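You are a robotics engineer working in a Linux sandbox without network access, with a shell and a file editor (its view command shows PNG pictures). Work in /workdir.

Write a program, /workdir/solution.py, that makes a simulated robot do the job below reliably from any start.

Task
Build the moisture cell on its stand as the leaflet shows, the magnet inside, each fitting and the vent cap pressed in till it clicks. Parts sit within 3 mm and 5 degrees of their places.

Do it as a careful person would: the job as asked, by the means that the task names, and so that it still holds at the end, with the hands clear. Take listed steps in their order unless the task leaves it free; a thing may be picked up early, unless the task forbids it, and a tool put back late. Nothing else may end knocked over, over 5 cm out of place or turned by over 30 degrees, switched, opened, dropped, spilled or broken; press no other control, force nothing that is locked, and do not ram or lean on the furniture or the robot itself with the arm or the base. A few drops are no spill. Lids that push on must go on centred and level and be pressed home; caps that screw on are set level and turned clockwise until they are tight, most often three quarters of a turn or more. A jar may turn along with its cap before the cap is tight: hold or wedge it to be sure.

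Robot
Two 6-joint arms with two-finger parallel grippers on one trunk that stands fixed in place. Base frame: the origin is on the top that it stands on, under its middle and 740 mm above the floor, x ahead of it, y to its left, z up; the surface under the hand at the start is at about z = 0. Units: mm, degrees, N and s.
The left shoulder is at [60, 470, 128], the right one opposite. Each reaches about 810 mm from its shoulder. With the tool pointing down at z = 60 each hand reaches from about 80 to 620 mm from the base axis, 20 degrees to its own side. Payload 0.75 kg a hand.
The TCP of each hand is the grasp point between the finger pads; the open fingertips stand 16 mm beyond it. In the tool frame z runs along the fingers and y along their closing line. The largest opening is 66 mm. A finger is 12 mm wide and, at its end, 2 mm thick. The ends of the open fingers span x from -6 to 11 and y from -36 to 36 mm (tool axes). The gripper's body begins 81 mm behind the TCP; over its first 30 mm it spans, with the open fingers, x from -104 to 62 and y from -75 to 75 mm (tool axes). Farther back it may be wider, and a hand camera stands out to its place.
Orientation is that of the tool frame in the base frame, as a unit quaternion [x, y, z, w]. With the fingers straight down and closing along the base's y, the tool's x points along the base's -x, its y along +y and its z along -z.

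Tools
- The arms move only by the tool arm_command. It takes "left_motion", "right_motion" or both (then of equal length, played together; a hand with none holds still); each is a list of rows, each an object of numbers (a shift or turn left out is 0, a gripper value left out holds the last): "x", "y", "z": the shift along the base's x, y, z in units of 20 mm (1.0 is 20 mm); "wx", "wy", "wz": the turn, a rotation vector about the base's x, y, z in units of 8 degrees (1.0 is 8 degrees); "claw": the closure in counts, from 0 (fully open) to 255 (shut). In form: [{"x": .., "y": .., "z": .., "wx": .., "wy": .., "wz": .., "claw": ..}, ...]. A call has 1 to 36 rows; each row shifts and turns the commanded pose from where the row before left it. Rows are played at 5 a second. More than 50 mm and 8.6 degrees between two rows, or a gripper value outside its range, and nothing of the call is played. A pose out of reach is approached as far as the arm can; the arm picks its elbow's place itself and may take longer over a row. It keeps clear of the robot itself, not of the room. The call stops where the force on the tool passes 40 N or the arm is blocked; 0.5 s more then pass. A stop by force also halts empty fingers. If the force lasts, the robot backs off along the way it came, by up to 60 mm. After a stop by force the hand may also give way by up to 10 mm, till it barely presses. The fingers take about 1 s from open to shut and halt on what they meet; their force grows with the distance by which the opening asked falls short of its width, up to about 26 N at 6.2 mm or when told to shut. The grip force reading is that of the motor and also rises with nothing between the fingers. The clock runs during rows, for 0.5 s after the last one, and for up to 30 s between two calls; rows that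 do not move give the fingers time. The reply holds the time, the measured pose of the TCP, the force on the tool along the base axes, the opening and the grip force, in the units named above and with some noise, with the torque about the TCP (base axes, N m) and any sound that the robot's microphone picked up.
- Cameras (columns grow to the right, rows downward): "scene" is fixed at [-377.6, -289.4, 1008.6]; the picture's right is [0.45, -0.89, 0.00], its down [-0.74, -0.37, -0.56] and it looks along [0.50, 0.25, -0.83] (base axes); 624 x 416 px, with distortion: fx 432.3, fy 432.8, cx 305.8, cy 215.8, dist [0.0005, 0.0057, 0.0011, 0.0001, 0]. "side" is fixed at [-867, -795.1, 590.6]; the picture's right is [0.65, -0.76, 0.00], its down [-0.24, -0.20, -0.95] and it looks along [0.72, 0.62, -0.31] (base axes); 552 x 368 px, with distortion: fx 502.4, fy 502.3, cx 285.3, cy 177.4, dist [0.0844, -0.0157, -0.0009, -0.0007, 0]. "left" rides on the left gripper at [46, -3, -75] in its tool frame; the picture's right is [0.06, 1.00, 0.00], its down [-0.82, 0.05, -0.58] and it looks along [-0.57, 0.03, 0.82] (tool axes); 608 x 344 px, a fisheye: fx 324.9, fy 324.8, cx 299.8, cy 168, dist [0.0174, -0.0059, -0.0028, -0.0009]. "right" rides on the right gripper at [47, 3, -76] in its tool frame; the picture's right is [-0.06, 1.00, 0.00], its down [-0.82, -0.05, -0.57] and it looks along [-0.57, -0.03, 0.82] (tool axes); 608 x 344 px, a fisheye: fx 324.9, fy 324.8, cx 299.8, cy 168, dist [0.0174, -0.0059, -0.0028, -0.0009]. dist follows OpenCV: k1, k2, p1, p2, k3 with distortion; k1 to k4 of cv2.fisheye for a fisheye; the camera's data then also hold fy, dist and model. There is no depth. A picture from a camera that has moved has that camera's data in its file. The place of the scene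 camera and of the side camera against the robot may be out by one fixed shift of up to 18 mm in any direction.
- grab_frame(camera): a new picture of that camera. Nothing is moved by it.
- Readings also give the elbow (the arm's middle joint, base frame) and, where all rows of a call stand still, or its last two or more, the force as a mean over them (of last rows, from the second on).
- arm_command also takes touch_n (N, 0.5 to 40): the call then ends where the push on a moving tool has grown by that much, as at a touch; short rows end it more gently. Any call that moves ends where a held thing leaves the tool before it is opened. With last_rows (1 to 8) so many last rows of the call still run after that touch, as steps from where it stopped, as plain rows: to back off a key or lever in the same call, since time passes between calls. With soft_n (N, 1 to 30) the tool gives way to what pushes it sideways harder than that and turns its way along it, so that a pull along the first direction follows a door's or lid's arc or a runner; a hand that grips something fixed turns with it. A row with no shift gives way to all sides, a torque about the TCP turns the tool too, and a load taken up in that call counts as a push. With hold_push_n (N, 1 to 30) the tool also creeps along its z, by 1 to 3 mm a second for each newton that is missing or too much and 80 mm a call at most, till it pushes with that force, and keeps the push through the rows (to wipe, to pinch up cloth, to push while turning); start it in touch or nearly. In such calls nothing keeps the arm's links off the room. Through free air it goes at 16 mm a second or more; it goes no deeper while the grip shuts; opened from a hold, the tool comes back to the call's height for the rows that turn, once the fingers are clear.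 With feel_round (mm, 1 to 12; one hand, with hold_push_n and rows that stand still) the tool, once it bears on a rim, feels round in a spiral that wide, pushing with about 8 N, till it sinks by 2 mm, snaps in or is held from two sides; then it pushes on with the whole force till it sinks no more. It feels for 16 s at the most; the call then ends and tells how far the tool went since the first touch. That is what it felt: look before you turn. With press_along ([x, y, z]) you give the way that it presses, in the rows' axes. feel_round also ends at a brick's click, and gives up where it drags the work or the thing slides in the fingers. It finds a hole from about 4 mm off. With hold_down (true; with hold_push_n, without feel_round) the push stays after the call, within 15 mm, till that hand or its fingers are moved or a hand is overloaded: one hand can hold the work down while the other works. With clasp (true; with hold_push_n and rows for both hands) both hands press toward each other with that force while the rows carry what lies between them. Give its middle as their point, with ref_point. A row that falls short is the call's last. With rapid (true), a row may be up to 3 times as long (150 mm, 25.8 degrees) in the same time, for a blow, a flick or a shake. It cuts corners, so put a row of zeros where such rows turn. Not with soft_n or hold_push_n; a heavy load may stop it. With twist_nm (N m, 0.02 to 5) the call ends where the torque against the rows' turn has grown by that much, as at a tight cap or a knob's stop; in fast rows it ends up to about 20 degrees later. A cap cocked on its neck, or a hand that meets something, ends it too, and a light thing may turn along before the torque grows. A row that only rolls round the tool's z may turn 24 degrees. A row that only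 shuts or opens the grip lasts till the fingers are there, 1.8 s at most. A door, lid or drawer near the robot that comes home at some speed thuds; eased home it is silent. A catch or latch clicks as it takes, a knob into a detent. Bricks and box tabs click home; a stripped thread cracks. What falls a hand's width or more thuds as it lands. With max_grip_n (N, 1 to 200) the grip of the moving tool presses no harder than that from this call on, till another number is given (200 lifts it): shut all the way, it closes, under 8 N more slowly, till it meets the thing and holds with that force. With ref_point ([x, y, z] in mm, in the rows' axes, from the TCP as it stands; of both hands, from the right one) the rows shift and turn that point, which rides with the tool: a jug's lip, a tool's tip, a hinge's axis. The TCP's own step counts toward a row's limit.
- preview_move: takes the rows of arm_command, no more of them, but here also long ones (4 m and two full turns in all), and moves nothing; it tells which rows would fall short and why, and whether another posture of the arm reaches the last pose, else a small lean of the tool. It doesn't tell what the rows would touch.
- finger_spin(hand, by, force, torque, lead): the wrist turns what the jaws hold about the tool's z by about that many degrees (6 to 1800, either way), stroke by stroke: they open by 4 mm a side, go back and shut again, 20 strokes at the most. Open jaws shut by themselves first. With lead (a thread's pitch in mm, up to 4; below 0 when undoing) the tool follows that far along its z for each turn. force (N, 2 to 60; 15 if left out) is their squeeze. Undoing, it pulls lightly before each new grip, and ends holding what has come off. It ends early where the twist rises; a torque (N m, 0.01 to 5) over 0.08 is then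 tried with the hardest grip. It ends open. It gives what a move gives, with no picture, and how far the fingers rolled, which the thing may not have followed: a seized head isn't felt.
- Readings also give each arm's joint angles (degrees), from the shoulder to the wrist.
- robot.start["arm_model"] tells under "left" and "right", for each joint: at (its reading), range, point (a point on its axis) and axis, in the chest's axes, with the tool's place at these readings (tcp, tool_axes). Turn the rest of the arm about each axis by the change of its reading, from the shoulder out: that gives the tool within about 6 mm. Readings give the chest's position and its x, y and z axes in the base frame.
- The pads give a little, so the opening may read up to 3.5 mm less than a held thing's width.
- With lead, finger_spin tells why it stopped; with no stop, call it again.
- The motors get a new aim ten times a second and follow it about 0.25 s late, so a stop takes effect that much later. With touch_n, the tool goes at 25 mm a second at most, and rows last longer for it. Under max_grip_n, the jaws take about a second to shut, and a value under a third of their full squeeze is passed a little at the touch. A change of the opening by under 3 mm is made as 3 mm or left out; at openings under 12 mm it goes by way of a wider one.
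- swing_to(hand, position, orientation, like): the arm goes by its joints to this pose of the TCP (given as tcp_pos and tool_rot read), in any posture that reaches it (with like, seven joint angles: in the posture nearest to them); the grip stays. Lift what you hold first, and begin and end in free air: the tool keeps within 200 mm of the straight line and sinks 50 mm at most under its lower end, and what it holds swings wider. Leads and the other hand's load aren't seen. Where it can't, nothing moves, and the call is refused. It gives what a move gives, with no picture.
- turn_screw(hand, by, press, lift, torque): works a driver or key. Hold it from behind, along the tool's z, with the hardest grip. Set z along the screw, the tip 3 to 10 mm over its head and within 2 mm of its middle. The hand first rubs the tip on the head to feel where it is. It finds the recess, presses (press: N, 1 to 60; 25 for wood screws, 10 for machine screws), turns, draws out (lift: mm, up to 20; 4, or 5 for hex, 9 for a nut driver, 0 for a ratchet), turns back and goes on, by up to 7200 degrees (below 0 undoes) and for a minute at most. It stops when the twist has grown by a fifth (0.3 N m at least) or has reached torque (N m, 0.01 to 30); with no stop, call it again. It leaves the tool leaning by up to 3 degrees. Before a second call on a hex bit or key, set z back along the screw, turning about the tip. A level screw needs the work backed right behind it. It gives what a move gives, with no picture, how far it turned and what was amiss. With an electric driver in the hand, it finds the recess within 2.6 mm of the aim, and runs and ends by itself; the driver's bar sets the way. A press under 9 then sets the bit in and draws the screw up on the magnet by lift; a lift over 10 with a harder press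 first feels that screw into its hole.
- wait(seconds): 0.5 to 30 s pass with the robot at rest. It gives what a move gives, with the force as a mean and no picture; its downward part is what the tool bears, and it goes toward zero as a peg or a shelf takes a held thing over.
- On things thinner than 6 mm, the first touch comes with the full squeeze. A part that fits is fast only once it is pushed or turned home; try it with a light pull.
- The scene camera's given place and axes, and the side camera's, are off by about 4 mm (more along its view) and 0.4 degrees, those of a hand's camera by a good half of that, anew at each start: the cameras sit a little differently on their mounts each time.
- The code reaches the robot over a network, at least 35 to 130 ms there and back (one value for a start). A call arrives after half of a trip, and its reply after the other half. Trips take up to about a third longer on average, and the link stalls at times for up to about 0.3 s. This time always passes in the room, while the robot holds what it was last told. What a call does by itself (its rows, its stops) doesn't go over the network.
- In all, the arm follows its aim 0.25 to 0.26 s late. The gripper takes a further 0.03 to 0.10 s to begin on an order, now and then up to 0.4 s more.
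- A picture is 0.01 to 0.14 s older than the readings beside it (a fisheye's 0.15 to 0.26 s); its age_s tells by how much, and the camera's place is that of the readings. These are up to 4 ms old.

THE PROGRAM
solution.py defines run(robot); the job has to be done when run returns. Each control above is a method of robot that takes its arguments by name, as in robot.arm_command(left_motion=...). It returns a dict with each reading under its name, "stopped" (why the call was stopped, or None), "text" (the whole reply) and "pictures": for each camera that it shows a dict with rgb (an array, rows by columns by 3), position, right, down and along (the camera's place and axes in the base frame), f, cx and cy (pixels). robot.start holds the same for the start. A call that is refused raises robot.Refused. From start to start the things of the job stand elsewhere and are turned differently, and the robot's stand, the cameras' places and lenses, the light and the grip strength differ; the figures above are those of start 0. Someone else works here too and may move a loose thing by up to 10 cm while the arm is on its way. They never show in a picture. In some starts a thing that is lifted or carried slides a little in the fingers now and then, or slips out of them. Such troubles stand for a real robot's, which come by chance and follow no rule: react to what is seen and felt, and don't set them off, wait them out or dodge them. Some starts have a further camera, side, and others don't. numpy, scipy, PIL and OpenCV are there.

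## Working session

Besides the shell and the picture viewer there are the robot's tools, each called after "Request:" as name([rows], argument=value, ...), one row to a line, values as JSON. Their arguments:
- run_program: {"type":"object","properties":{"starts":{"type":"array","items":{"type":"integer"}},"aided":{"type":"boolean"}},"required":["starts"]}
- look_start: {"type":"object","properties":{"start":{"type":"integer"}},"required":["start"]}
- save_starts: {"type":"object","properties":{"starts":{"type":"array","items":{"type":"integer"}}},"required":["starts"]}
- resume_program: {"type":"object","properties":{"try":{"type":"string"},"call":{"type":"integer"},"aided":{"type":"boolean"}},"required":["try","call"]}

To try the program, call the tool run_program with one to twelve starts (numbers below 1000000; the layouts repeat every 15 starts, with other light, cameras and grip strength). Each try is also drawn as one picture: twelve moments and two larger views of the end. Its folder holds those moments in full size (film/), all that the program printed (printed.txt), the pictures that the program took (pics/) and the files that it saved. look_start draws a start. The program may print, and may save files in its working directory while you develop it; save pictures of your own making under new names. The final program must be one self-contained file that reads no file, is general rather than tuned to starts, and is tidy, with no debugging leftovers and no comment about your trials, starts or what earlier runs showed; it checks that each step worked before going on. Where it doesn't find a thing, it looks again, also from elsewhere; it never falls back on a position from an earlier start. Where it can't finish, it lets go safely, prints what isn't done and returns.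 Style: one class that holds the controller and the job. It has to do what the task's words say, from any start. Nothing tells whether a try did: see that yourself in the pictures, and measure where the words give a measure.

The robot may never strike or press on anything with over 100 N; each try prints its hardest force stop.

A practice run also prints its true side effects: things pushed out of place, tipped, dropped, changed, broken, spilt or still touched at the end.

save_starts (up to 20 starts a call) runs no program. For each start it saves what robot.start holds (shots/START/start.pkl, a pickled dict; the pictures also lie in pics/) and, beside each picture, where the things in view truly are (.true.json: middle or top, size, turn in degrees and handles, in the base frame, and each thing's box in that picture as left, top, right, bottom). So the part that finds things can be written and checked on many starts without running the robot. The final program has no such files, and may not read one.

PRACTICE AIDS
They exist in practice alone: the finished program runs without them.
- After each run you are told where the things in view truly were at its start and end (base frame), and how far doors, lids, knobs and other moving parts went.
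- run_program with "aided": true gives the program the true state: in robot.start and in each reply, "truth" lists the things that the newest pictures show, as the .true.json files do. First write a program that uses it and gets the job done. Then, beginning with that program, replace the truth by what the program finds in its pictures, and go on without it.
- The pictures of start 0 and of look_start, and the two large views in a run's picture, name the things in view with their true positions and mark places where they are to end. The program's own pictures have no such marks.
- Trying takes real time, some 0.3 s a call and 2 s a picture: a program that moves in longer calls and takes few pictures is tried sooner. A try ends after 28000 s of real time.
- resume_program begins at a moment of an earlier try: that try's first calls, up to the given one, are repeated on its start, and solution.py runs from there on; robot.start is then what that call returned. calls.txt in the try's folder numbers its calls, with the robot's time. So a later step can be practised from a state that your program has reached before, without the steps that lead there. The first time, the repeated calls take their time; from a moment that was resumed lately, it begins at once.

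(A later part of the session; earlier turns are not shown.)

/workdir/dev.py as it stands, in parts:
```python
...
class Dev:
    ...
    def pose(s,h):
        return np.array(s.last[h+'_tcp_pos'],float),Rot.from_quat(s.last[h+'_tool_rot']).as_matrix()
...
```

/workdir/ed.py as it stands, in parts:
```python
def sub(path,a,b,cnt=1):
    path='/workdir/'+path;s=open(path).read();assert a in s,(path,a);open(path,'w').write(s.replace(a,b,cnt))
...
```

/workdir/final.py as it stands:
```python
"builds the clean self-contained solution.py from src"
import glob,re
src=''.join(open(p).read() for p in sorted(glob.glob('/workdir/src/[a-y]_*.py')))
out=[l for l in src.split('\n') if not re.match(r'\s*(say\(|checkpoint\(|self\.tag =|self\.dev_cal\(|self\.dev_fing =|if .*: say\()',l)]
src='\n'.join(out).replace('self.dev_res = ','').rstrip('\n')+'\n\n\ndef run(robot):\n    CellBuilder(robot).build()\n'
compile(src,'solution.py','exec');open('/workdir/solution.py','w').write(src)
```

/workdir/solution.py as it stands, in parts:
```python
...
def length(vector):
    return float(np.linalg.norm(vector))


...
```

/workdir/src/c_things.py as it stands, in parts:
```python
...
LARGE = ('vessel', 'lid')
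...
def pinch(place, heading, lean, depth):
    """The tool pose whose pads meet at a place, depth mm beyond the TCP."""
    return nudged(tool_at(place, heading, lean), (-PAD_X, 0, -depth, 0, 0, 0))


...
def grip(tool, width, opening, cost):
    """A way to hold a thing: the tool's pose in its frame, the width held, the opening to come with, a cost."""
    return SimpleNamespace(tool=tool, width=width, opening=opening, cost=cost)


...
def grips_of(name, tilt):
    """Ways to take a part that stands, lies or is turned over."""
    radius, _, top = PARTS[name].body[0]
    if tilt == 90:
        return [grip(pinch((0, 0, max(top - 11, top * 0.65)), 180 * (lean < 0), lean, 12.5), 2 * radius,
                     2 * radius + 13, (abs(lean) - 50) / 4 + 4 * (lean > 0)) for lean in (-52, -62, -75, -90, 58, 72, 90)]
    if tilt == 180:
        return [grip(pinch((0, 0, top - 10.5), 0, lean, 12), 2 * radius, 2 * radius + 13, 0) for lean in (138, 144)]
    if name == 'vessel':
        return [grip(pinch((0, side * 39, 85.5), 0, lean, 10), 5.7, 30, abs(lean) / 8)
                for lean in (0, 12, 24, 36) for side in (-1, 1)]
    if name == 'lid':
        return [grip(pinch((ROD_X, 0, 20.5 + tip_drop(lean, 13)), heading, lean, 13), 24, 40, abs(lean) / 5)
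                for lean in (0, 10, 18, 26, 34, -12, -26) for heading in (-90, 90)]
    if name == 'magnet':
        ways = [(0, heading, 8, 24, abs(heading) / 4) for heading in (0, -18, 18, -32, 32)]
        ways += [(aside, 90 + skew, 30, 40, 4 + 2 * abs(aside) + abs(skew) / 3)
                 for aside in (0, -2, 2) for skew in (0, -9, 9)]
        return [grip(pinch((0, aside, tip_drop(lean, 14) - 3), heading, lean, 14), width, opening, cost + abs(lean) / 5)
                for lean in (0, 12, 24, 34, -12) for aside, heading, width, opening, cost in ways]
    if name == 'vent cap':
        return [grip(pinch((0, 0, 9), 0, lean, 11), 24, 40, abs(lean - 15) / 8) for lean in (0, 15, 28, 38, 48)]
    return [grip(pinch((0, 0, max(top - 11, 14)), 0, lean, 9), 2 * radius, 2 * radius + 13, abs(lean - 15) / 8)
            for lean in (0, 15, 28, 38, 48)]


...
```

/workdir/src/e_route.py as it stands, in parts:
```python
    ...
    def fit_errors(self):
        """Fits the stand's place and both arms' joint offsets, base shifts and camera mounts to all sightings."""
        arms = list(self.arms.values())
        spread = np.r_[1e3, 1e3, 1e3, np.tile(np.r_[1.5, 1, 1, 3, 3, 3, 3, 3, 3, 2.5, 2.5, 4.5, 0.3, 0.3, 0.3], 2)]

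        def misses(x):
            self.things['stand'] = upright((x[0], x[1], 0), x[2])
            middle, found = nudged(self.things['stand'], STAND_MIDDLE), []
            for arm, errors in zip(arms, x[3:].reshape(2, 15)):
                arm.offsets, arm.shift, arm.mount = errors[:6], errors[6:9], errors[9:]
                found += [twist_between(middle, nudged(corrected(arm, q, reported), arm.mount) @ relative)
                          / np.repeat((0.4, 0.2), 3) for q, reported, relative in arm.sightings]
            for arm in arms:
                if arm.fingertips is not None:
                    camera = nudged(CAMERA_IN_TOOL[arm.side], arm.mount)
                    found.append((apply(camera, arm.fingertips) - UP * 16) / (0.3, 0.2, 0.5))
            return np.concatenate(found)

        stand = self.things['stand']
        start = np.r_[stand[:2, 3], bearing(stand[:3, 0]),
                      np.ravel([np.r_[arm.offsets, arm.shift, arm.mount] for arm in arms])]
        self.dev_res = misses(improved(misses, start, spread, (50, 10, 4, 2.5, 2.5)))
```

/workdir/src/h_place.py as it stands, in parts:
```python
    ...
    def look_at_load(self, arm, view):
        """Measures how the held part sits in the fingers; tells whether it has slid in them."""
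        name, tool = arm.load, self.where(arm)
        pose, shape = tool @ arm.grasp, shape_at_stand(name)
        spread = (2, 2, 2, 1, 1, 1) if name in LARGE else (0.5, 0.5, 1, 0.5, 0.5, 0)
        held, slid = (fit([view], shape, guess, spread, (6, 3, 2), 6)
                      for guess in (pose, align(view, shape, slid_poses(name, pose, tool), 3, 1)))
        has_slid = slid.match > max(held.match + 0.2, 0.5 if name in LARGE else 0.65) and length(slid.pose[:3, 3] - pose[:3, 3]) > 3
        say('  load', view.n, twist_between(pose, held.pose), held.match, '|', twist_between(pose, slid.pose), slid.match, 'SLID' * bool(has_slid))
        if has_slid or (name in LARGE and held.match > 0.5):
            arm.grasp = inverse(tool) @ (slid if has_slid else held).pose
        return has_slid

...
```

```bash
cd /workdir; python3 - <<'E'
from ed import *
sub('src/c_things.py','''        return [grip(pinch((0, 0, max(top - 11, top * 0.65)), 180 * (lean < 0), lean, 12.5), 2 * radius,
                     2 * radius + 13, (abs(lean) - 50) / 4 + 4 * (lean > 0)) for lean in (-52, -62, -75, -90, 58, 72, 90)]
''','''        return [grip(pinch((0, 0, max(top - 11, top * 0.65)), 180 * (lean < 0), lean, 12.5), 2 * radius,
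                     2 * radius + 13, (abs(lean) - 50) / 4 + 4 * (lean > 0))
                for lean in (-52, -62, -75, -90, 58, 72, 90)]
''')
sub('src/h_place.py','''        has_slid = slid.match > max(held.match + 0.2, 0.5 if name in LARGE else 0.65) and length(slid.pose[:3, 3] - pose[:3, 3]) > 3
''','''        least = max(held.match + 0.2, 0.5 if name in LARGE else 0.65)
        has_slid = slid.match > least and length(slid.pose[:3, 3] - pose[:3, 3]) > 3
''')
sub('src/e_route.py','''(50, 10, 4, 2.5, 2.5)))''','''(50, 10, 4, 2.5, 2.5)))      # leaves the best values in place''')
E
python3 final.py; python3 lint.py solution.py; awk 'length>120' solution.py | head; cp solution.py v/final_036.py
```

```text
(no output)
```

Request:
run_program(starts=[100,101,102,103,104,105,106,107,108,109,110,111])

```text
start 100: the program ran to its end; ended at 1083 s after 573 calls; force stops 0; side effects: none; picture: runs/036_start100/film.png
truly, at the start (base frame, mm): titration vessel middle [206.0, 240.0, 43.0], turned -3.0 degrees; cell lid middle [59.0, 262.0, 14.0], turned 3.0 degrees; stirring magnet middle [3.0, -328.0, 4.0], turned -16.0 degrees; septum stopper middle [144.0, -107.0, 96.0], turned 87.0 degrees; dosing tip middle [137.0, -220.0, 78.0], turned 87.0 degrees; drain tip middle [141.0, -144.0, 72.0], turned 87.0 degrees; platinum electrode middle [146.0, -69.0, 85.0], turned 87.0 degrees; drying tube middle [139.0, -182.0, 128.0], turned 87.0 degrees; vent cap middle [270.0, -96.0, 12.0], turned 118.0 degrees; leaflet middle [420.0, 293.0, 133.0], turned -102.0 degrees; fitting holder middle [141.0, -144.0, 46.0], turned -93.0 degrees; small parts holder middle [60.0, -125.0, 11.0], turned -90.0 degrees
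truly, at the end (base frame, mm): titration vessel middle [155.0, 100.0, 105.0], turned -13.0 degrees; cell lid middle [172.0, 99.0, 154.0], turned -89.0 degrees; stirring magnet middle [164.0, 100.0, 70.0], turned 104.0 degrees; septum stopper middle [155.0, 99.0, 164.0], turned 89.0 degrees; dosing tip middle [138.0, 115.0, 146.0], turned 120.0 degrees; drain tip middle [139.0, 83.0, 140.0], turned -145.0 degrees; platinum electrode middle [171.0, 116.0, 153.0], turned 9.0 degrees; drying tube middle [171.0, 83.0, 196.0], turned 91.0 degrees; vent cap middle [171.0, 83.0, 248.0], turned -111.0 degrees; leaflet middle [420.0, 293.0, 133.0], turned -102.0 degrees; fitting holder middle [141.0, -144.0, 46.0], turned -93.0 degrees
The cell is built.

start 101: the program ran to its end; ended at 969 s after 550 calls; force stops 0; side effects: none; picture: runs/036_start101/film.png
truly, at the start (base frame, mm): titration vessel middle [157.0, 168.0, 43.0], turned -180.0 degrees; cell lid middle [191.0, 340.0, 14.0], turned -5.0 degrees; stirring magnet middle [227.0, -125.0, 4.0], turned -10.0 degrees; septum stopper middle [284.0, -263.0, 96.0], turned 66.0 degrees; dosing tip middle [239.0, -367.0, 78.0], turned 66.0 degrees; drain tip middle [269.0, -297.0, 72.0], turned 66.0 degrees; platinum electrode middle [299.0, -228.0, 85.0], turned 66.0 degrees; drying tube middle [254.0, -332.0, 128.0], turned 66.0 degrees; vent cap middle [234.0, -86.0, 12.0], turned -71.0 degrees; fitting holder middle [269.0, -297.0, 46.0], turned -114.0 degrees; bottle cap middle [725.0, 507.0, 227.0], turned -93.0 degrees; bottle cap middle [734.0, 412.0, 197.0], turned -71.0 degrees; reagent bottle middle [725.0, 507.0, 154.0], turned -93.0 degrees; leaflet middle [414.0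, 169.0, 133.0], turned -81.0 degrees; reagent bottle middle [734.0, 412.0, 139.0], turned -71.0 degrees; bottle cap middle [734.0, 749.0, 227.0], turned -74.0 degrees
truly, at the end (base frame, mm): titration vessel middle [154.0, 0.0, 105.0], turned -178.0 degrees; cell lid middle [172.0, -1.0, 154.0], turned -89.0 degrees; stirring magnet middle [157.0, 10.0, 70.0], turned -95.0 degrees; septum stopper middle [155.0, -1.0, 164.0], turned -99.0 degrees; dosing tip middle [138.0, 15.0, 146.0], turned 130.0 degrees; drain tip middle [139.0, -18.0, 140.0], turned -130.0 degrees; platinum electrode middle [170.0, 16.0, 153.0], turned 60.0 degrees; drying tube middle [171.0, -17.0, 196.0], turned 121.0 degrees; vent cap middle [171.0, -17.0, 248.0], turned -123.0 degrees; fitting holder middle [269.0, -297.0, 46.0], turned -114.0 degrees; leaflet middle [414.0, 169.0, 133.0], turned -81.0 degrees; small parts holder middle [60.0, -225.0, 11.0], turned -90.0 degrees
The cell is built.

start 102: the program ran to its end; ended at 964 s after 539 calls; force stops 0; side effects: none; picture: runs/036_start102/film.png
truly, at the start (base frame, mm): titration vessel middle [220.0, 287.0, 43.0], turned 105.0 degrees; cell lid middle [18.0, 287.0, 14.0], turned -97.0 degrees; stirring magnet middle [122.0, -171.0, 4.0], turned -111.0 degrees; septum stopper middle [237.0, -169.0, 96.0], turned 129.0 degrees; dosing tip middle [308.0, -257.0, 78.0], turned 129.0 degrees; drain tip middle [260.0, -198.0, 72.0], turned 129.0 degrees; platinum electrode middle [213.0, -139.0, 85.0], turned 129.0 degrees; drying tube middle [284.0, -227.0, 128.0], turned 129.0 degrees; vent cap middle [56.0, -242.0, 12.0], turned 92.0 degrees; fitting holder middle [260.0, -198.0,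 46.0], turned -51.0 degrees; leaflet middle [446.0, 258.0, 133.0], turned -107.0 degrees; small parts holder middle [60.0, -125.0, 11.0], turned -90.0 degrees
truly, at the end (base frame, mm): titration vessel middle [154.0, 99.0, 105.0], turned 85.0 degrees; cell lid middle [172.0, 100.0, 154.0], turned -89.0 degrees; stirring magnet middle [156.0, 99.0, 70.0], turned -98.0 degrees; septum stopper middle [154.0, 99.0, 164.0], turned 170.0 degrees; dosing tip middle [138.0, 115.0, 146.0], turned 110.0 degrees; drain tip middle [138.0, 83.0, 140.0], turned -138.0 degrees; platinum electrode middle [170.0, 116.0, 153.0], turned 29.0 degrees; drying tube middle [171.0, 83.0, 196.0], turned 161.0 degrees; vent cap middle [171.0, 83.0, 248.0], turned -46.0 degrees; leaflet middle [446.0, 258.0, 133.0], turned -107.0 degrees; fitting holder middle [260.0, -198.0, 46.0], turned -51.0 degrees
The cell is built.

start 103: the program ran to its end; ended at 971 s after 544 calls; force stops 0; side effects: none; picture: runs/036_start103/film.png
truly, at the start (base frame, mm): titration vessel middle [196.0, 165.0, 43.0], turned 122.0 degrees; cell lid middle [114.0, 313.0, 14.0], turned -90.0 degrees; stirring magnet middle [38.0, -115.0, 4.0], turned -1.0 degrees; septum stopper middle [257.0, -258.0, 96.0], turned 77.0 degrees; dosing tip middle [232.0, -369.0, 78.0], turned 77.0 degrees; drain tip middle [249.0, -295.0, 72.0], turned 77.0 degrees; platinum electrode middle [266.0, -221.0, 85.0], turned 77.0 degrees; drying tube middle [240.0, -332.0, 128.0], turned 77.0 degrees; vent cap middle [187.0, -81.0, 12.0], turned 108.0 degrees; fitting holder middle [249.0, -295.0, 46.0], turned -103.0 degrees; bottle cap middle [725.0, 507.0, 227.0], turned -93.0 degrees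; leaflet middle [421.0, 201.0, 133.0], turned -104.0 degrees; bottle cap middle [734.0, 412.0, 197.0], turned -71.0 degrees; reagent bottle middle [725.0, 507.0, 154.0], turned -93.0 degrees; reagent bottle middle [734.0, 412.0, 139.0], turned -71.0 degrees; bottle cap middle [734.0, 749.0, 227.0], turned -74.0 degrees
truly, at the end (base frame, mm): titration vessel middle [154.0, 0.0, 105.0], turned 113.0 degrees; cell lid middle [172.0, -1.0, 154.0], turned -89.0 degrees; stirring magnet middle [150.0, 0.0, 70.0], turned -92.0 degrees; septum stopper middle [154.0, -1.0, 164.0], turned -76.0 degrees; dosing tip middle [138.0, 15.0, 146.0], turned 128.0 degrees; drain tip middle [138.0, -18.0, 140.0], turned -119.0 degrees; platinum electrode middle [170.0, 16.0, 153.0], turned 48.0 degrees; drying tube middle [171.0, -17.0, 196.0], turned 128.0 degrees; vent cap middle [171.0, -17.0, 248.0], turned 125.0 degrees; fitting holder middle [249.0, -294.0, 46.0], turned -103.0 degrees; leaflet middle [421.0, 201.0, 133.0], turned -104.0 degrees
The cell is built.

start 104: the program ran to its end; ended at 1013 s after 589 calls; force stops 0; side effects: none; picture: runs/036_start104/film.png
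truly, at the start (base frame, mm): titration vessel middle [21.0, 241.0, 43.0], turned -177.0 degrees; cell lid middle [228.0, 442.0, 14.0], turned -6.0 degrees; stirring magnet middle [390.0, -85.0, 4.0], turned -42.0 degrees; septum stopper middle [192.0, -102.0, 96.0], turned 79.0 degrees; dosing tip middle [171.0, -212.0, 78.0], turned 79.0 degrees; drain tip middle [185.0, -138.0, 72.0], turned 79.0 degrees; platinum electrode middle [200.0, -64.0, 85.0], turned 79.0 degrees; drying tube middle [178.0, -175.0, 128.0], turned 79.0 degrees; vent cap middle [138.0, 192.0, 12.0], turned -141.0 degrees; fitting holder middle [185.0, -138.0, 46.0], turned -101.0 degrees; small parts holder middle [60.0, -125.0, 11.0], turned -90.0 degrees; leaflet middle [449.0, 393.0, 133.0], turned -97.0 degrees
truly, at the end (base frame, mm): titration vessel middle [154.0, 100.0, 105.0], turned -148.0 degrees; cell lid middle [172.0, 99.0, 154.0], turned -89.0 degrees; stirring magnet middle [145.0, 104.0, 70.0], turned -107.0 degrees; septum stopper middle [154.0, 99.0, 164.0], turned 101.0 degrees; dosing tip middle [138.0, 115.0, 146.0], turned 121.0 degrees; drain tip middle [138.0, 83.0, 140.0], turned -147.0 degrees; platinum electrode middle [170.0, 116.0, 153.0], turned -19.0 degrees; drying tube middle [171.0, 83.0, 196.0], turned 98.0 degrees; vent cap middle [171.0, 83.0, 248.0], turned -113.0 degrees; leaflet middle [449.0, 393.0, 133.0], turned -97.0 degrees; fitting holder middle [185.0, -138.0, 46.0], turned -101.0 degrees
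The cell is built.

start 105: the program ran to its end; ended at 998 s after 555 calls; force stops 0; side effects: none; picture: runs/036_start105/film.png
truly, at the start (base frame, mm): titration vessel middle [25.0, 120.0, 43.0], turned 48.0 degrees; cell lid middle [127.0, 314.0, 14.0], turned 144.0 degrees; stirring magnet middle [-3.0, -227.0, 4.0], turned -98.0 degrees; septum stopper middle [177.0, -177.0, 96.0], turned 91.0 degrees; dosing tip middle [179.0, -290.0, 78.0], turned 91.0 degrees; drain tip middle [177.0, -214.0, 72.0], turned 91.0 degrees; platinum electrode middle [176.0, -139.0, 85.0], turned 91.0 degrees; drying tube middle [178.0, -252.0, 128.0], turned 91.0 degrees; vent cap middle [247.0, -190.0, 12.0], turned 150.0 degrees; fitting holder middle [177.0, -214.0, 46.0], turned -89.0 degrees; leaflet middle [473.0, 182.0, 133.0], turned -102.0 degrees; bottle cap middle [725.0, 507.0, 227.0], turned -93.0 degrees
truly, at the end (base frame, mm): titration vessel middle [154.0, 0.0, 105.0], turned 129.0 degrees; cell lid middle [172.0, 0.0, 154.0], turned -89.0 degrees; stirring magnet middle [156.0, 0.0, 70.0], turned -93.0 degrees; septum stopper middle [155.0, 0.0, 164.0], turned -101.0 degrees; dosing tip middle [138.0, 16.0, 146.0], turned 115.0 degrees; drain tip middle [139.0, -17.0, 140.0], turned -131.0 degrees; platinum electrode middle [171.0, 16.0, 153.0], turned 48.0 degrees; drying tube middle [171.0, -16.0, 196.0], turned 119.0 degrees; vent cap middle [171.0, -16.0, 248.0], turned 48.0 degrees; fitting holder middle [178.0, -215.0, 46.0], turned -89.0 degrees; leaflet middle [473.0, 182.0, 133.0], turned -102.0 degrees; small parts holder middle [60.0, -225.0, 11.0], turned -90.0 degrees
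The cell is built.

start 106: the program ran to its end; ended at 1011 s after 568 calls; force stops 0; side effects: none; picture: runs/036_start106/film.png
truly, at the start (base frame, mm): titration vessel middle [162.0, 133.0, 43.0], turned -59.0 degrees; cell lid middle [39.0, 287.0, 14.0], turned 178.0 degrees; stirring magnet middle [-3.0, -192.0, 4.0], turned 91.0 degrees; septum stopper middle [168.0, -195.0, 96.0], turned 82.0 degrees; dosing tip middle [153.0, -306.0, 78.0], turned 82.0 degrees; drain tip middle [163.0, -231.0, 72.0], turned 82.0 degrees; platinum electrode middle [174.0, -157.0, 85.0], turned 82.0 degrees; drying tube middle [158.0, -269.0, 128.0], turned 82.0 degrees; vent cap middle [246.0, -259.0, 12.0], turned 63.0 degrees; fitting holder middle [163.0, -231.0, 46.0], turned -98.0 degrees; leaflet middle [451.0, 220.0, 133.0], turned -70.0 degrees; small parts holder middle [60.0, -225.0, 11.0], turned -90.0 degrees; bottle cap middle [725.0, 507.0, 227.0], turned -93.0 degrees
truly, at the end (base frame, mm): titration vessel middle [154.0, -1.0, 105.0], turned -68.0 degrees; cell lid middle [172.0, -1.0, 154.0], turned -88.0 degrees; stirring magnet middle [155.0, -3.0, 70.0], turned -25.0 degrees; septum stopper middle [154.0, -2.0, 164.0], turned 81.0 degrees; dosing tip middle [138.0, 14.0, 146.0], turned 114.0 degrees; drain tip middle [138.0, -18.0, 140.0], turned -144.0 degrees; platinum electrode middle [170.0, 15.0, 153.0], turned 45.0 degrees; drying tube middle [171.0, -17.0, 196.0], turned 91.0 degrees; vent cap middle [171.0, -17.0, 248.0], turned -26.0 degrees; fitting holder middle [163.0, -231.0, 46.0], turned -98.0 degrees; leaflet middle [451.0, 220.0, 133.0], turned -70.0 degrees; small parts holder middle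 [60.0, -225.0, 11.0], turned -90.0 degrees
The cell is built.

start 107: the program ran to its end; ended at 991 s after 548 calls; force stops 0; side effects: none; picture: runs/036_start107/film.png
truly, at the start (base frame, mm): titration vessel middle [127.0, 130.0, 43.0], turned -23.0 degrees; cell lid middle [121.0, 284.0, 14.0], turned -100.0 degrees; stirring magnet middle [18.0, -260.0, 16.0], turned -174.0 degrees; septum stopper middle [167.0, -282.0, 96.0], turned 121.0 degrees; dosing tip middle [225.0, -379.0, 78.0], turned 121.0 degrees; drain tip middle [186.0, -314.0, 72.0], turned 121.0 degrees; platinum electrode middle [147.0, -250.0, 85.0], turned 121.0 degrees; drying tube middle [205.0, -347.0, 128.0], turned 121.0 degrees; vent cap middle [92.0, -145.0, 12.0], turned -86.0 degrees; leaflet middle [405.0, 223.0, 133.0], turned -83.0 degrees; fitting holder middle [186.0, -314.0, 46.0], turned -59.0 degrees; bottle cap middle [725.0, 507.0, 227.0], turned -93.0 degrees
truly, at the end (base frame, mm): titration vessel middle [155.0, -1.0, 105.0], turned 17.0 degrees; cell lid middle [172.0, -1.0, 154.0], turned -89.0 degrees; stirring magnet middle [136.0, 1.0, 70.0], turned 83.0 degrees; septum stopper middle [154.0, -1.0, 164.0], turned -97.0 degrees; dosing tip middle [138.0, 15.0, 146.0], turned 129.0 degrees; drain tip middle [139.0, -18.0, 140.0], turned -130.0 degrees; platinum electrode middle [170.0, 15.0, 153.0], turned 70.0 degrees; drying tube middle [171.0, -17.0, 196.0], turned 171.0 degrees; vent cap middle [171.0, -17.0, 248.0], turned -34.0 degrees; fitting holder middle [186.0, -315.0, 46.0], turned -59.0 degrees; leaflet middle [405.0, 223.0, 133.0], turned -83.0 degrees; small parts holder middle [33.0, -260.0, 11.0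], turned -59.0 degrees
The cell is built.

start 108: the program ran to its end; ended at 986 s after 535 calls; force stops 0; side effects: none; picture: runs/036_start108/film.png
truly, at the start (base frame, mm): titration vessel middle [215.0, 139.0, 43.0], turned -148.0 degrees; cell lid middle [88.0, 263.0, 14.0], turned -171.0 degrees; stirring magnet middle [141.0, -131.0, 4.0], turned -152.0 degrees; septum stopper middle [184.0, -248.0, 96.0], turned 90.0 degrees; dosing tip middle [184.0, -361.0, 78.0], turned 90.0 degrees; drain tip middle [184.0, -285.0, 72.0], turned 90.0 degrees; platinum electrode middle [184.0, -210.0, 85.0], turned 90.0 degrees; drying tube middle [184.0, -323.0, 128.0], turned 90.0 degrees; vent cap middle [255.0, -379.0, 12.0], turned -142.0 degrees; leaflet middle [438.0, 256.0, 133.0], turned -102.0 degrees; bottle cap middle [725.0, 507.0, 227.0], turned -93.0 degrees; bottle cap middle [734.0, 412.0, 197.0], turned -71.0 degrees; fitting holder middle [184.0, -285.0, 46.0], turned -90.0 degrees; reagent bottle middle [725.0, 507.0, 154.0], turned -93.0 degrees; reagent bottle middle [734.0, 412.0, 139.0], turned -71.0 degrees; bottle cap middle [734.0, 749.0, 227.0], turned -74.0 degrees
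truly, at the end (base frame, mm): titration vessel middle [154.0, 0.0, 105.0], turned -128.0 degrees; cell lid middle [172.0, -1.0, 154.0], turned -89.0 degrees; stirring magnet middle [152.0, -1.0, 70.0], turned -110.0 degrees; septum stopper middle [154.0, -1.0, 164.0], turned -100.0 degrees; dosing tip middle [138.0, 15.0, 146.0], turned 120.0 degrees; drain tip middle [138.0, -18.0, 140.0], turned -129.0 degrees; platinum electrode middle [170.0, 16.0, 153.0], turned 70.0 degrees; drying tube middle [171.0, -17.0, 196.0], turned 129.0 degrees; vent cap middle [171.0, -17.0, 248.0], turned 119.0 degrees; fitting holder middle [184.0, -285.0, 46.0], turned -90.0 degrees; leaflet middle [438.0, 256.0, 133.0], turned -102.0 degrees; small parts holder middle [60.0, -225.0, 11.0], turned -90.0 degrees
The cell is built.

start 109: the program ran to its end; ended at 951 s after 535 calls; force stops 0; side effects: none; picture: runs/036_start109/film.png
truly, at the start (base frame, mm): titration vessel middle [182.0, 51.0, 43.0], turned -141.0 degrees; cell lid middle [56.0, 131.0, 14.0], turned -3.0 degrees; stirring magnet middle [126.0, -215.0, 4.0], turned -37.0 degrees; septum stopper middle [271.0, -306.0, 96.0], turned 69.0 degrees; dosing tip middle [231.0, -412.0, 78.0], turned 69.0 degrees; drain tip middle [258.0, -341.0, 72.0], turned 69.0 degrees; platinum electrode middle [284.0, -271.0, 85.0], turned 69.0 degrees; drying tube middle [244.0, -376.0, 128.0], turned 69.0 degrees; vent cap middle [61.0, -158.0, 12.0], turned -132.0 degrees; fitting holder middle [258.0, -341.0, 46.0], turned -111.0 degrees; small parts holder middle [-1.0, -196.0, 11.0], turned -116.0 degrees; bath thermometer middle [240.0, 805.0, 101.0], turned 90.0 degrees; leaflet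 middle [410.0, 145.0, 133.0], turned -87.0 degrees; bottle cap middle [725.0, 407.0, 227.0], turned -93.0 degrees
truly, at the end (base frame, mm): titration vessel middle [155.0, -100.0, 105.0], turned -150.0 degrees; cell lid middle [172.0, -100.0, 154.0], turned -90.0 degrees; stirring magnet middle [150.0, -108.0, 70.0], turned -99.0 degrees; septum stopper middle [154.0, -100.0, 164.0], turned -109.0 degrees; dosing tip middle [138.0, -84.0, 146.0], turned 130.0 degrees; drain tip middle [138.0, -117.0, 140.0], turned -129.0 degrees; platinum electrode middle [170.0, -84.0, 153.0], turned 50.0 degrees; drying tube middle [171.0, -117.0, 196.0], turned 131.0 degrees; vent cap middle [171.0, -117.0, 248.0], turned -62.0 degrees; fitting holder middle [258.0, -341.0, 46.0], turned -111.0 degrees; bath thermometer middle [240.0, 805.0, 101.0], turned 90.0 degrees; leaflet middle [410.0, 145.0, 133.0], turned -87.0 degrees
The cell is built.

start 110: the program ran to its end; ended at 972 s after 549 calls; force stops 0; side effects: none; picture: runs/036_start110/film.png
truly, at the start (base frame, mm): titration vessel middle [21.0, 297.0, 43.0], turned -169.0 degrees; cell lid middle [258.0, 297.0, 14.0], turned -42.0 degrees; stirring magnet middle [163.0, -325.0, 4.0], turned 131.0 degrees; septum stopper middle [249.0, -94.0, 96.0], turned 61.0 degrees; dosing tip middle [194.0, -193.0, 78.0], turned 61.0 degrees; drain tip middle [231.0, -126.0, 72.0], turned 61.0 degrees; platinum electrode middle [268.0, -61.0, 85.0], turned 61.0 degrees; drying tube middle [213.0, -160.0, 128.0], turned 61.0 degrees; vent cap middle [37.0, -228.0, 12.0], turned 179.0 degrees; leaflet middle [500.0, 303.0, 133.0], turned -92.0 degrees; fitting holder middle [231.0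, -126.0, 46.0], turned -119.0 degrees; bottle cap middle [734.0, 512.0, 197.0], turned -71.0 degrees; bottle cap middle [725.0, 607.0, 227.0], turned -93.0 degrees; reagent bottle middle [734.0, 512.0, 139.0], turned -71.0 degrees; reagent bottle middle [725.0, 607.0, 154.0], turned -93.0 degrees; small parts holder middle [60.0, -125.0, 11.0], turned -90.0 degrees
truly, at the end (base frame, mm): titration vessel middle [154.0, 100.0, 105.0], turned -111.0 degrees; cell lid middle [172.0, 100.0, 154.0], turned -89.0 degrees; stirring magnet middle [154.0, 103.0, 70.0], turned 86.0 degrees; septum stopper middle [154.0, 100.0, 164.0], turned 124.0 degrees; dosing tip middle [138.0, 116.0, 146.0], turned 117.0 degrees; drain tip middle [138.0, 83.0, 140.0], turned -111.0 degrees; platinum electrode middle [171.0, 116.0, 153.0], turned -32.0 degrees; drying tube middle [171.0, 83.0, 196.0], turned 92.0 degrees; vent cap middle [171.0, 83.0, 248.0], turned -157.0 degrees; leaflet middle [500.0, 303.0, 133.0], turned -92.0 degrees; fitting holder middle [231.0, -126.0, 46.0], turned -119.0 degrees
The cell is built.

start 111: the program ran to its end; ended at 953 s after 553 calls; force stops 0; side effects: none; picture: runs/036_start111/film.png
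truly, at the start (base frame, mm): titration vessel middle [148.0, 192.0, 43.0], turned 121.0 degrees; cell lid middle [6.0, 208.0, 14.0], turned -90.0 degrees; stirring magnet middle [88.0, -323.0, 4.0], turned 68.0 degrees; septum stopper middle [257.0, -169.0, 96.0], turned 124.0 degrees; dosing tip middle [320.0, -263.0, 78.0], turned 124.0 degrees; drain tip middle [278.0, -200.0, 72.0], turned 124.0 degrees; platinum electrode middle [235.0, -138.0, 85.0], turned 124.0 degrees; drying tube middle [299.0, -231.0, 128.0], turned 124.0 degrees; vent cap middle [20.0, -135.0, 12.0], turned -36.0 degrees; leaflet middle [357.0, 359.0, 133.0], turned -101.0 degrees; fitting holder middle [278.0, -200.0, 46.0], turned -56.0 degrees; bottle cap middle [725.0, 507.0, 227.0], turned -93.0 degrees; small parts holder middle [77.0, -280.0, 11.0], turned -119.0 degrees
truly, at the end (base frame, mm): titration vessel middle [155.0, -1.0, 105.0], turned 123.0 degrees; cell lid middle [172.0, 0.0, 154.0], turned -89.0 degrees; stirring magnet middle [156.0, 0.0, 70.0], turned 146.0 degrees; septum stopper middle [155.0, 0.0, 164.0], turned -100.0 degrees; dosing tip middle [139.0, 16.0, 146.0], turned 131.0 degrees; drain tip middle [139.0, -17.0, 140.0], turned -130.0 degrees; platinum electrode middle [171.0, 16.0, 153.0], turned 91.0 degrees; drying tube middle [172.0, -16.0, 196.0], turned 171.0 degrees; vent cap middle [172.0, -16.0, 248.0], turned -64.0 degrees; leaflet middle [357.0, 359.0, 133.0], turned -101.0 degrees; fitting holder middle [277.0, -200.0, 46.0], turned -56.0 degrees; small parts holder middle [59.0, -268.0, 11.0], turned -119.0 degrees
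The cell is built.
```

```bash
cd /workdir; cmp solution.py v/final_036.py && echo same; ls runs/036_start100/film | tail -5; tail -n 3 runs/036_start1*/printed.txt | grep -v '^$' | paste - - | cut -c1-110; grep -il 'thud' runs/036_start1*/*.txt; head -3 runs/036_start100/calls.txt | cut -c1-200
```

```text
same
07_446s.png
08_622s.png
09_856s.png
10_955s.png
11_1083s.png
==> runs/036_start100/printed.txt <==	The cell is built.
==> runs/036_start101/printed.txt <==	The cell is built.
==> runs/036_start102/printed.txt <==	The cell is built.
==> runs/036_start103/printed.txt <==	The cell is built.
==> runs/036_start104/printed.txt <==	The cell is built.
==> runs/036_start105/printed.txt <==	The cell is built.
==> runs/036_start106/printed.txt <==	The cell is built.
==> runs/036_start107/printed.txt <==	The cell is built.
==> runs/036_start108/printed.txt <==	The cell is built.
==> runs/036_start109/printed.txt <==	The cell is built.
==> runs/036_start110/printed.txt <==	The cell is built.
==> runs/036_start111/printed.txt <==	The cell is built.
1 4.8 s arm_command
2 4.9 s grab_frame
3 8.2 s arm_command
```

View /workdir/runs/036_start111/film.png

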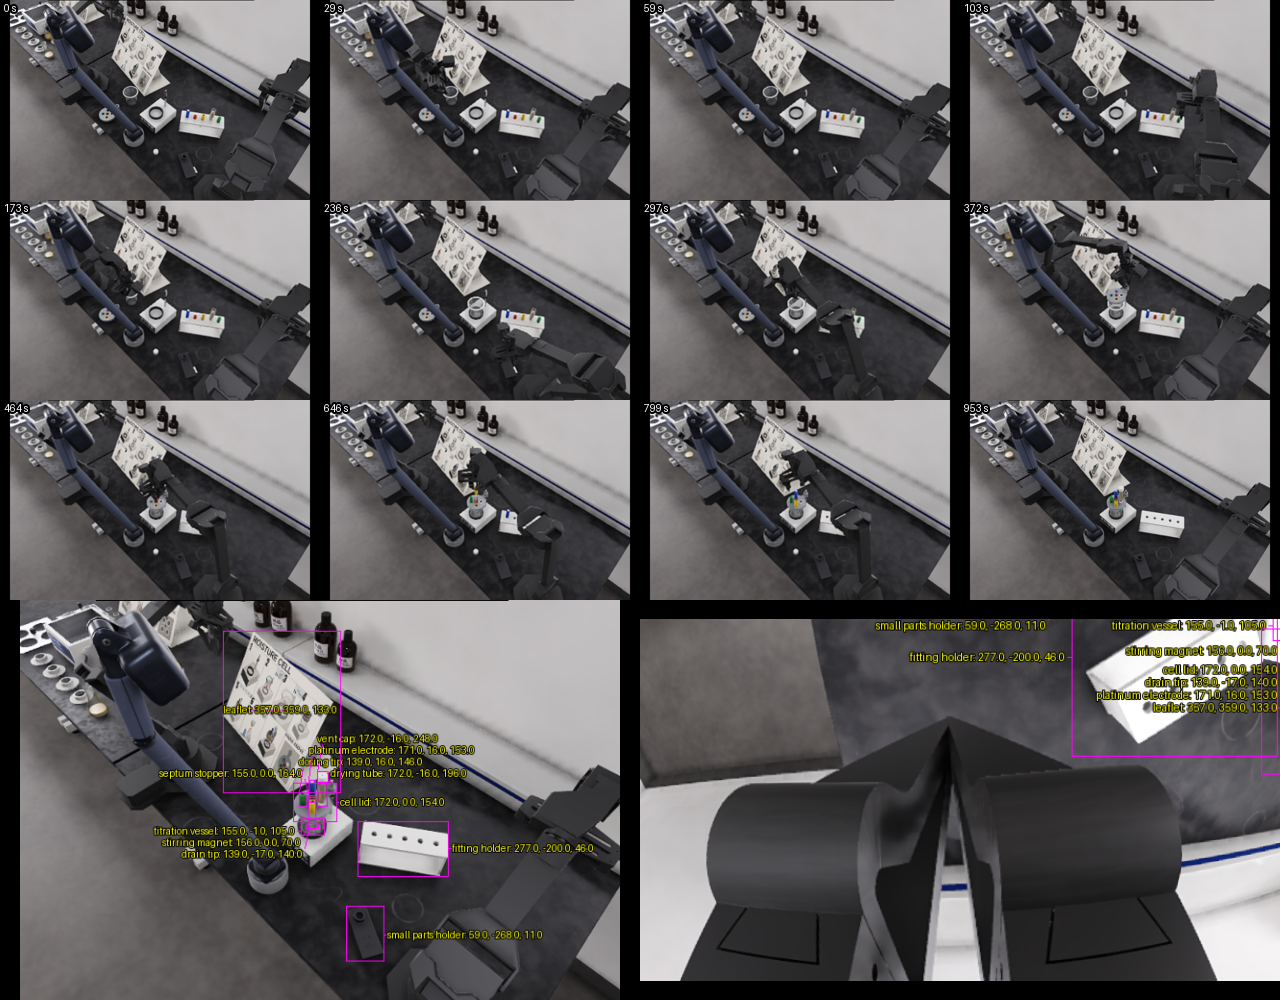

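```bash
cd /workdir && cmp solution.py v/final_036.py && echo same && wc -l solution.py && python3 -c "import ast;ast.parse(open('solution.py').read())" && grep -nE "open\(|truth|pickle|imwrite|\.save\(" solution.py | head -20; ls runs | tail -15
```

```text
same
1989 solution.py
034_start74
034_start81
035_start68
036_start100
036_start101
036_start102
036_start103
036_start104
036_start105
036_start106
036_start107
036_start108
036_start109
036_start110
036_start111
```

Request:
run_program(starts=[112,113,114])

```text
start 112: the program ran to its end; ended at 963 s after 538 calls; force stops 0; side effects: none; picture: runs/037_start112/film.png
truly, at the start (base frame, mm): titration vessel middle [20.0, 243.0, 43.0], turned -99.0 degrees; cell lid middle [244.0, 306.0, 14.0], turned -61.0 degrees; stirring magnet middle [11.0, -225.0, 4.0], turned -99.0 degrees; septum stopper middle [216.0, -62.0, 96.0], turned 58.0 degrees; dosing tip middle [155.0, -157.0, 78.0], turned 58.0 degrees; drain tip middle [196.0, -93.0, 72.0], turned 58.0 degrees; platinum electrode middle [236.0, -30.0, 85.0], turned 58.0 degrees; drying tube middle [176.0, -125.0, 128.0], turned 58.0 degrees; vent cap middle [265.0, -238.0, 12.0], turned 127.0 degrees; leaflet middle [459.0, 374.0, 133.0], turned -96.0 degrees; fitting holder middle [196.0, -93.0, 46.0], turned -122.0 degrees; small parts holder middle [60.0, -125.0, 11.0], turned -90.0 degrees
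truly, at the end (base frame, mm): titration vessel middle [154.0, 100.0, 105.0], turned -63.0 degrees; cell lid middle [172.0, 99.0, 154.0], turned -88.0 degrees; stirring magnet middle [155.0, 109.0, 70.0], turned -140.0 degrees; septum stopper middle [154.0, 99.0, 164.0], turned 99.0 degrees; dosing tip middle [138.0, 115.0, 146.0], turned 117.0 degrees; drain tip middle [139.0, 82.0, 140.0], turned -156.0 degrees; platinum electrode middle [170.0, 115.0, 153.0], turned 154.0 degrees; drying tube middle [171.0, 83.0, 196.0], turned 72.0 degrees; vent cap middle [171.0, 83.0, 248.0], turned 127.0 degrees; leaflet middle [459.0, 374.0, 133.0], turned -96.0 degrees
The cell is built.

start 113: the program ran to its end; ended at 950 s after 539 calls; force stops 0; side effects: none; picture: runs/037_start113/film.png
truly, at the start (base frame, mm): titration vessel middle [133.0, 314.0, 43.0], turned 20.0 degrees; cell lid middle [9.0, 169.0, 14.0], turned -164.0 degrees; stirring magnet middle [234.0, -3.0, 4.0], turned -57.0 degrees; septum stopper middle [215.0, -167.0, 96.0], turned 59.0 degrees; dosing tip middle [156.0, -264.0, 78.0], turned 59.0 degrees; drain tip middle [195.0, -199.0, 72.0], turned 59.0 degrees; platinum electrode middle [234.0, -135.0, 85.0], turned 59.0 degrees; drying tube middle [176.0, -231.0, 128.0], turned 59.0 degrees; vent cap middle [124.0, -22.0, 12.0], turned -155.0 degrees; fitting holder middle [195.0, -199.0, 46.0], turned -121.0 degrees; leaflet middle [369.0, 376.0, 133.0], turned -87.0 degrees; small parts holder middle [60.0, -125.0, 11.0], turned -90.0 degrees
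truly, at the end (base frame, mm): titration vessel middle [154.0, 100.0, 105.0], turned 40.0 degrees; cell lid middle [172.0, 100.0, 154.0], turned -90.0 degrees; stirring magnet middle [144.0, 111.0, 70.0], turned -162.0 degrees; septum stopper middle [155.0, 100.0, 164.0], turned 1.0 degrees; dosing tip middle [138.0, 117.0, 146.0], turned 104.0 degrees; drain tip middle [138.0, 84.0, 140.0], turned -115.0 degrees; platinum electrode middle [171.0, 117.0, 153.0], turned -35.0 degrees; drying tube middle [171.0, 84.0, 196.0], turned 80.0 degrees; vent cap middle [171.0, 84.0, 248.0], turned 5.0 degrees; leaflet middle [369.0, 376.0, 133.0], turned -87.0 degrees; fitting holder middle [195.0, -199.0, 46.0], turned -121.0 degrees
The cell is built.

start 114: the program ran to its end; ended at 991 s after 555 calls; force stops 0; side effects: none; picture: runs/037_start114/film.png
truly, at the start (base frame, mm): titration vessel middle [187.0, 239.0, 43.0], turned -62.0 degrees; cell lid middle [8.0, 252.0, 14.0], turned -168.0 degrees; stirring magnet middle [190.0, -88.0, 4.0], turned -72.0 degrees; septum stopper middle [283.0, -159.0, 96.0], turned 87.0 degrees; dosing tip middle [278.0, -272.0, 78.0], turned 87.0 degrees; drain tip middle [281.0, -196.0, 72.0], turned 87.0 degrees; platinum electrode middle [285.0, -121.0, 85.0], turned 87.0 degrees; drying tube middle [280.0, -234.0, 128.0], turned 87.0 degrees; vent cap middle [1.0, -168.0, 12.0], turned -42.0 degrees; leaflet middle [399.0, 366.0, 133.0], turned -81.0 degrees; fitting holder middle [281.0, -196.0, 46.0], turned -93.0 degrees; bottle cap middle [734.0, 512.0, 197.0], turned -71.0 degrees; bottle cap middle [725.0, 607.0, 227.0], turned -93.0 degrees; reagent bottle middle [734.0, 512.0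, 139.0], turned -71.0 degrees; reagent bottle middle [725.0, 607.0, 154.0], turned -93.0 degrees; small parts holder middle [60.0, -125.0, 11.0], turned -90.0 degrees
truly, at the end (base frame, mm): titration vessel middle [154.0, 100.0, 105.0], turned -73.0 degrees; cell lid middle [172.0, 101.0, 154.0], turned -90.0 degrees; stirring magnet middle [138.0, 95.0, 70.0], turned -87.0 degrees; septum stopper middle [155.0, 101.0, 164.0], turned 121.0 degrees; dosing tip middle [138.0, 117.0, 146.0], turned 118.0 degrees; drain tip middle [138.0, 84.0, 140.0], turned -145.0 degrees; platinum electrode middle [171.0, 117.0, 153.0], turned -4.0 degrees; drying tube middle [171.0, 84.0, 196.0], turned 130.0 degrees; vent cap middle [171.0, 84.0, 248.0], turned 49.0 degrees; leaflet middle [399.0, 366.0, 133.0], turned -81.0 degrees; fitting holder middle [281.0, -196.0, 46.0], turned -93.0 degrees
The cell is built.
```

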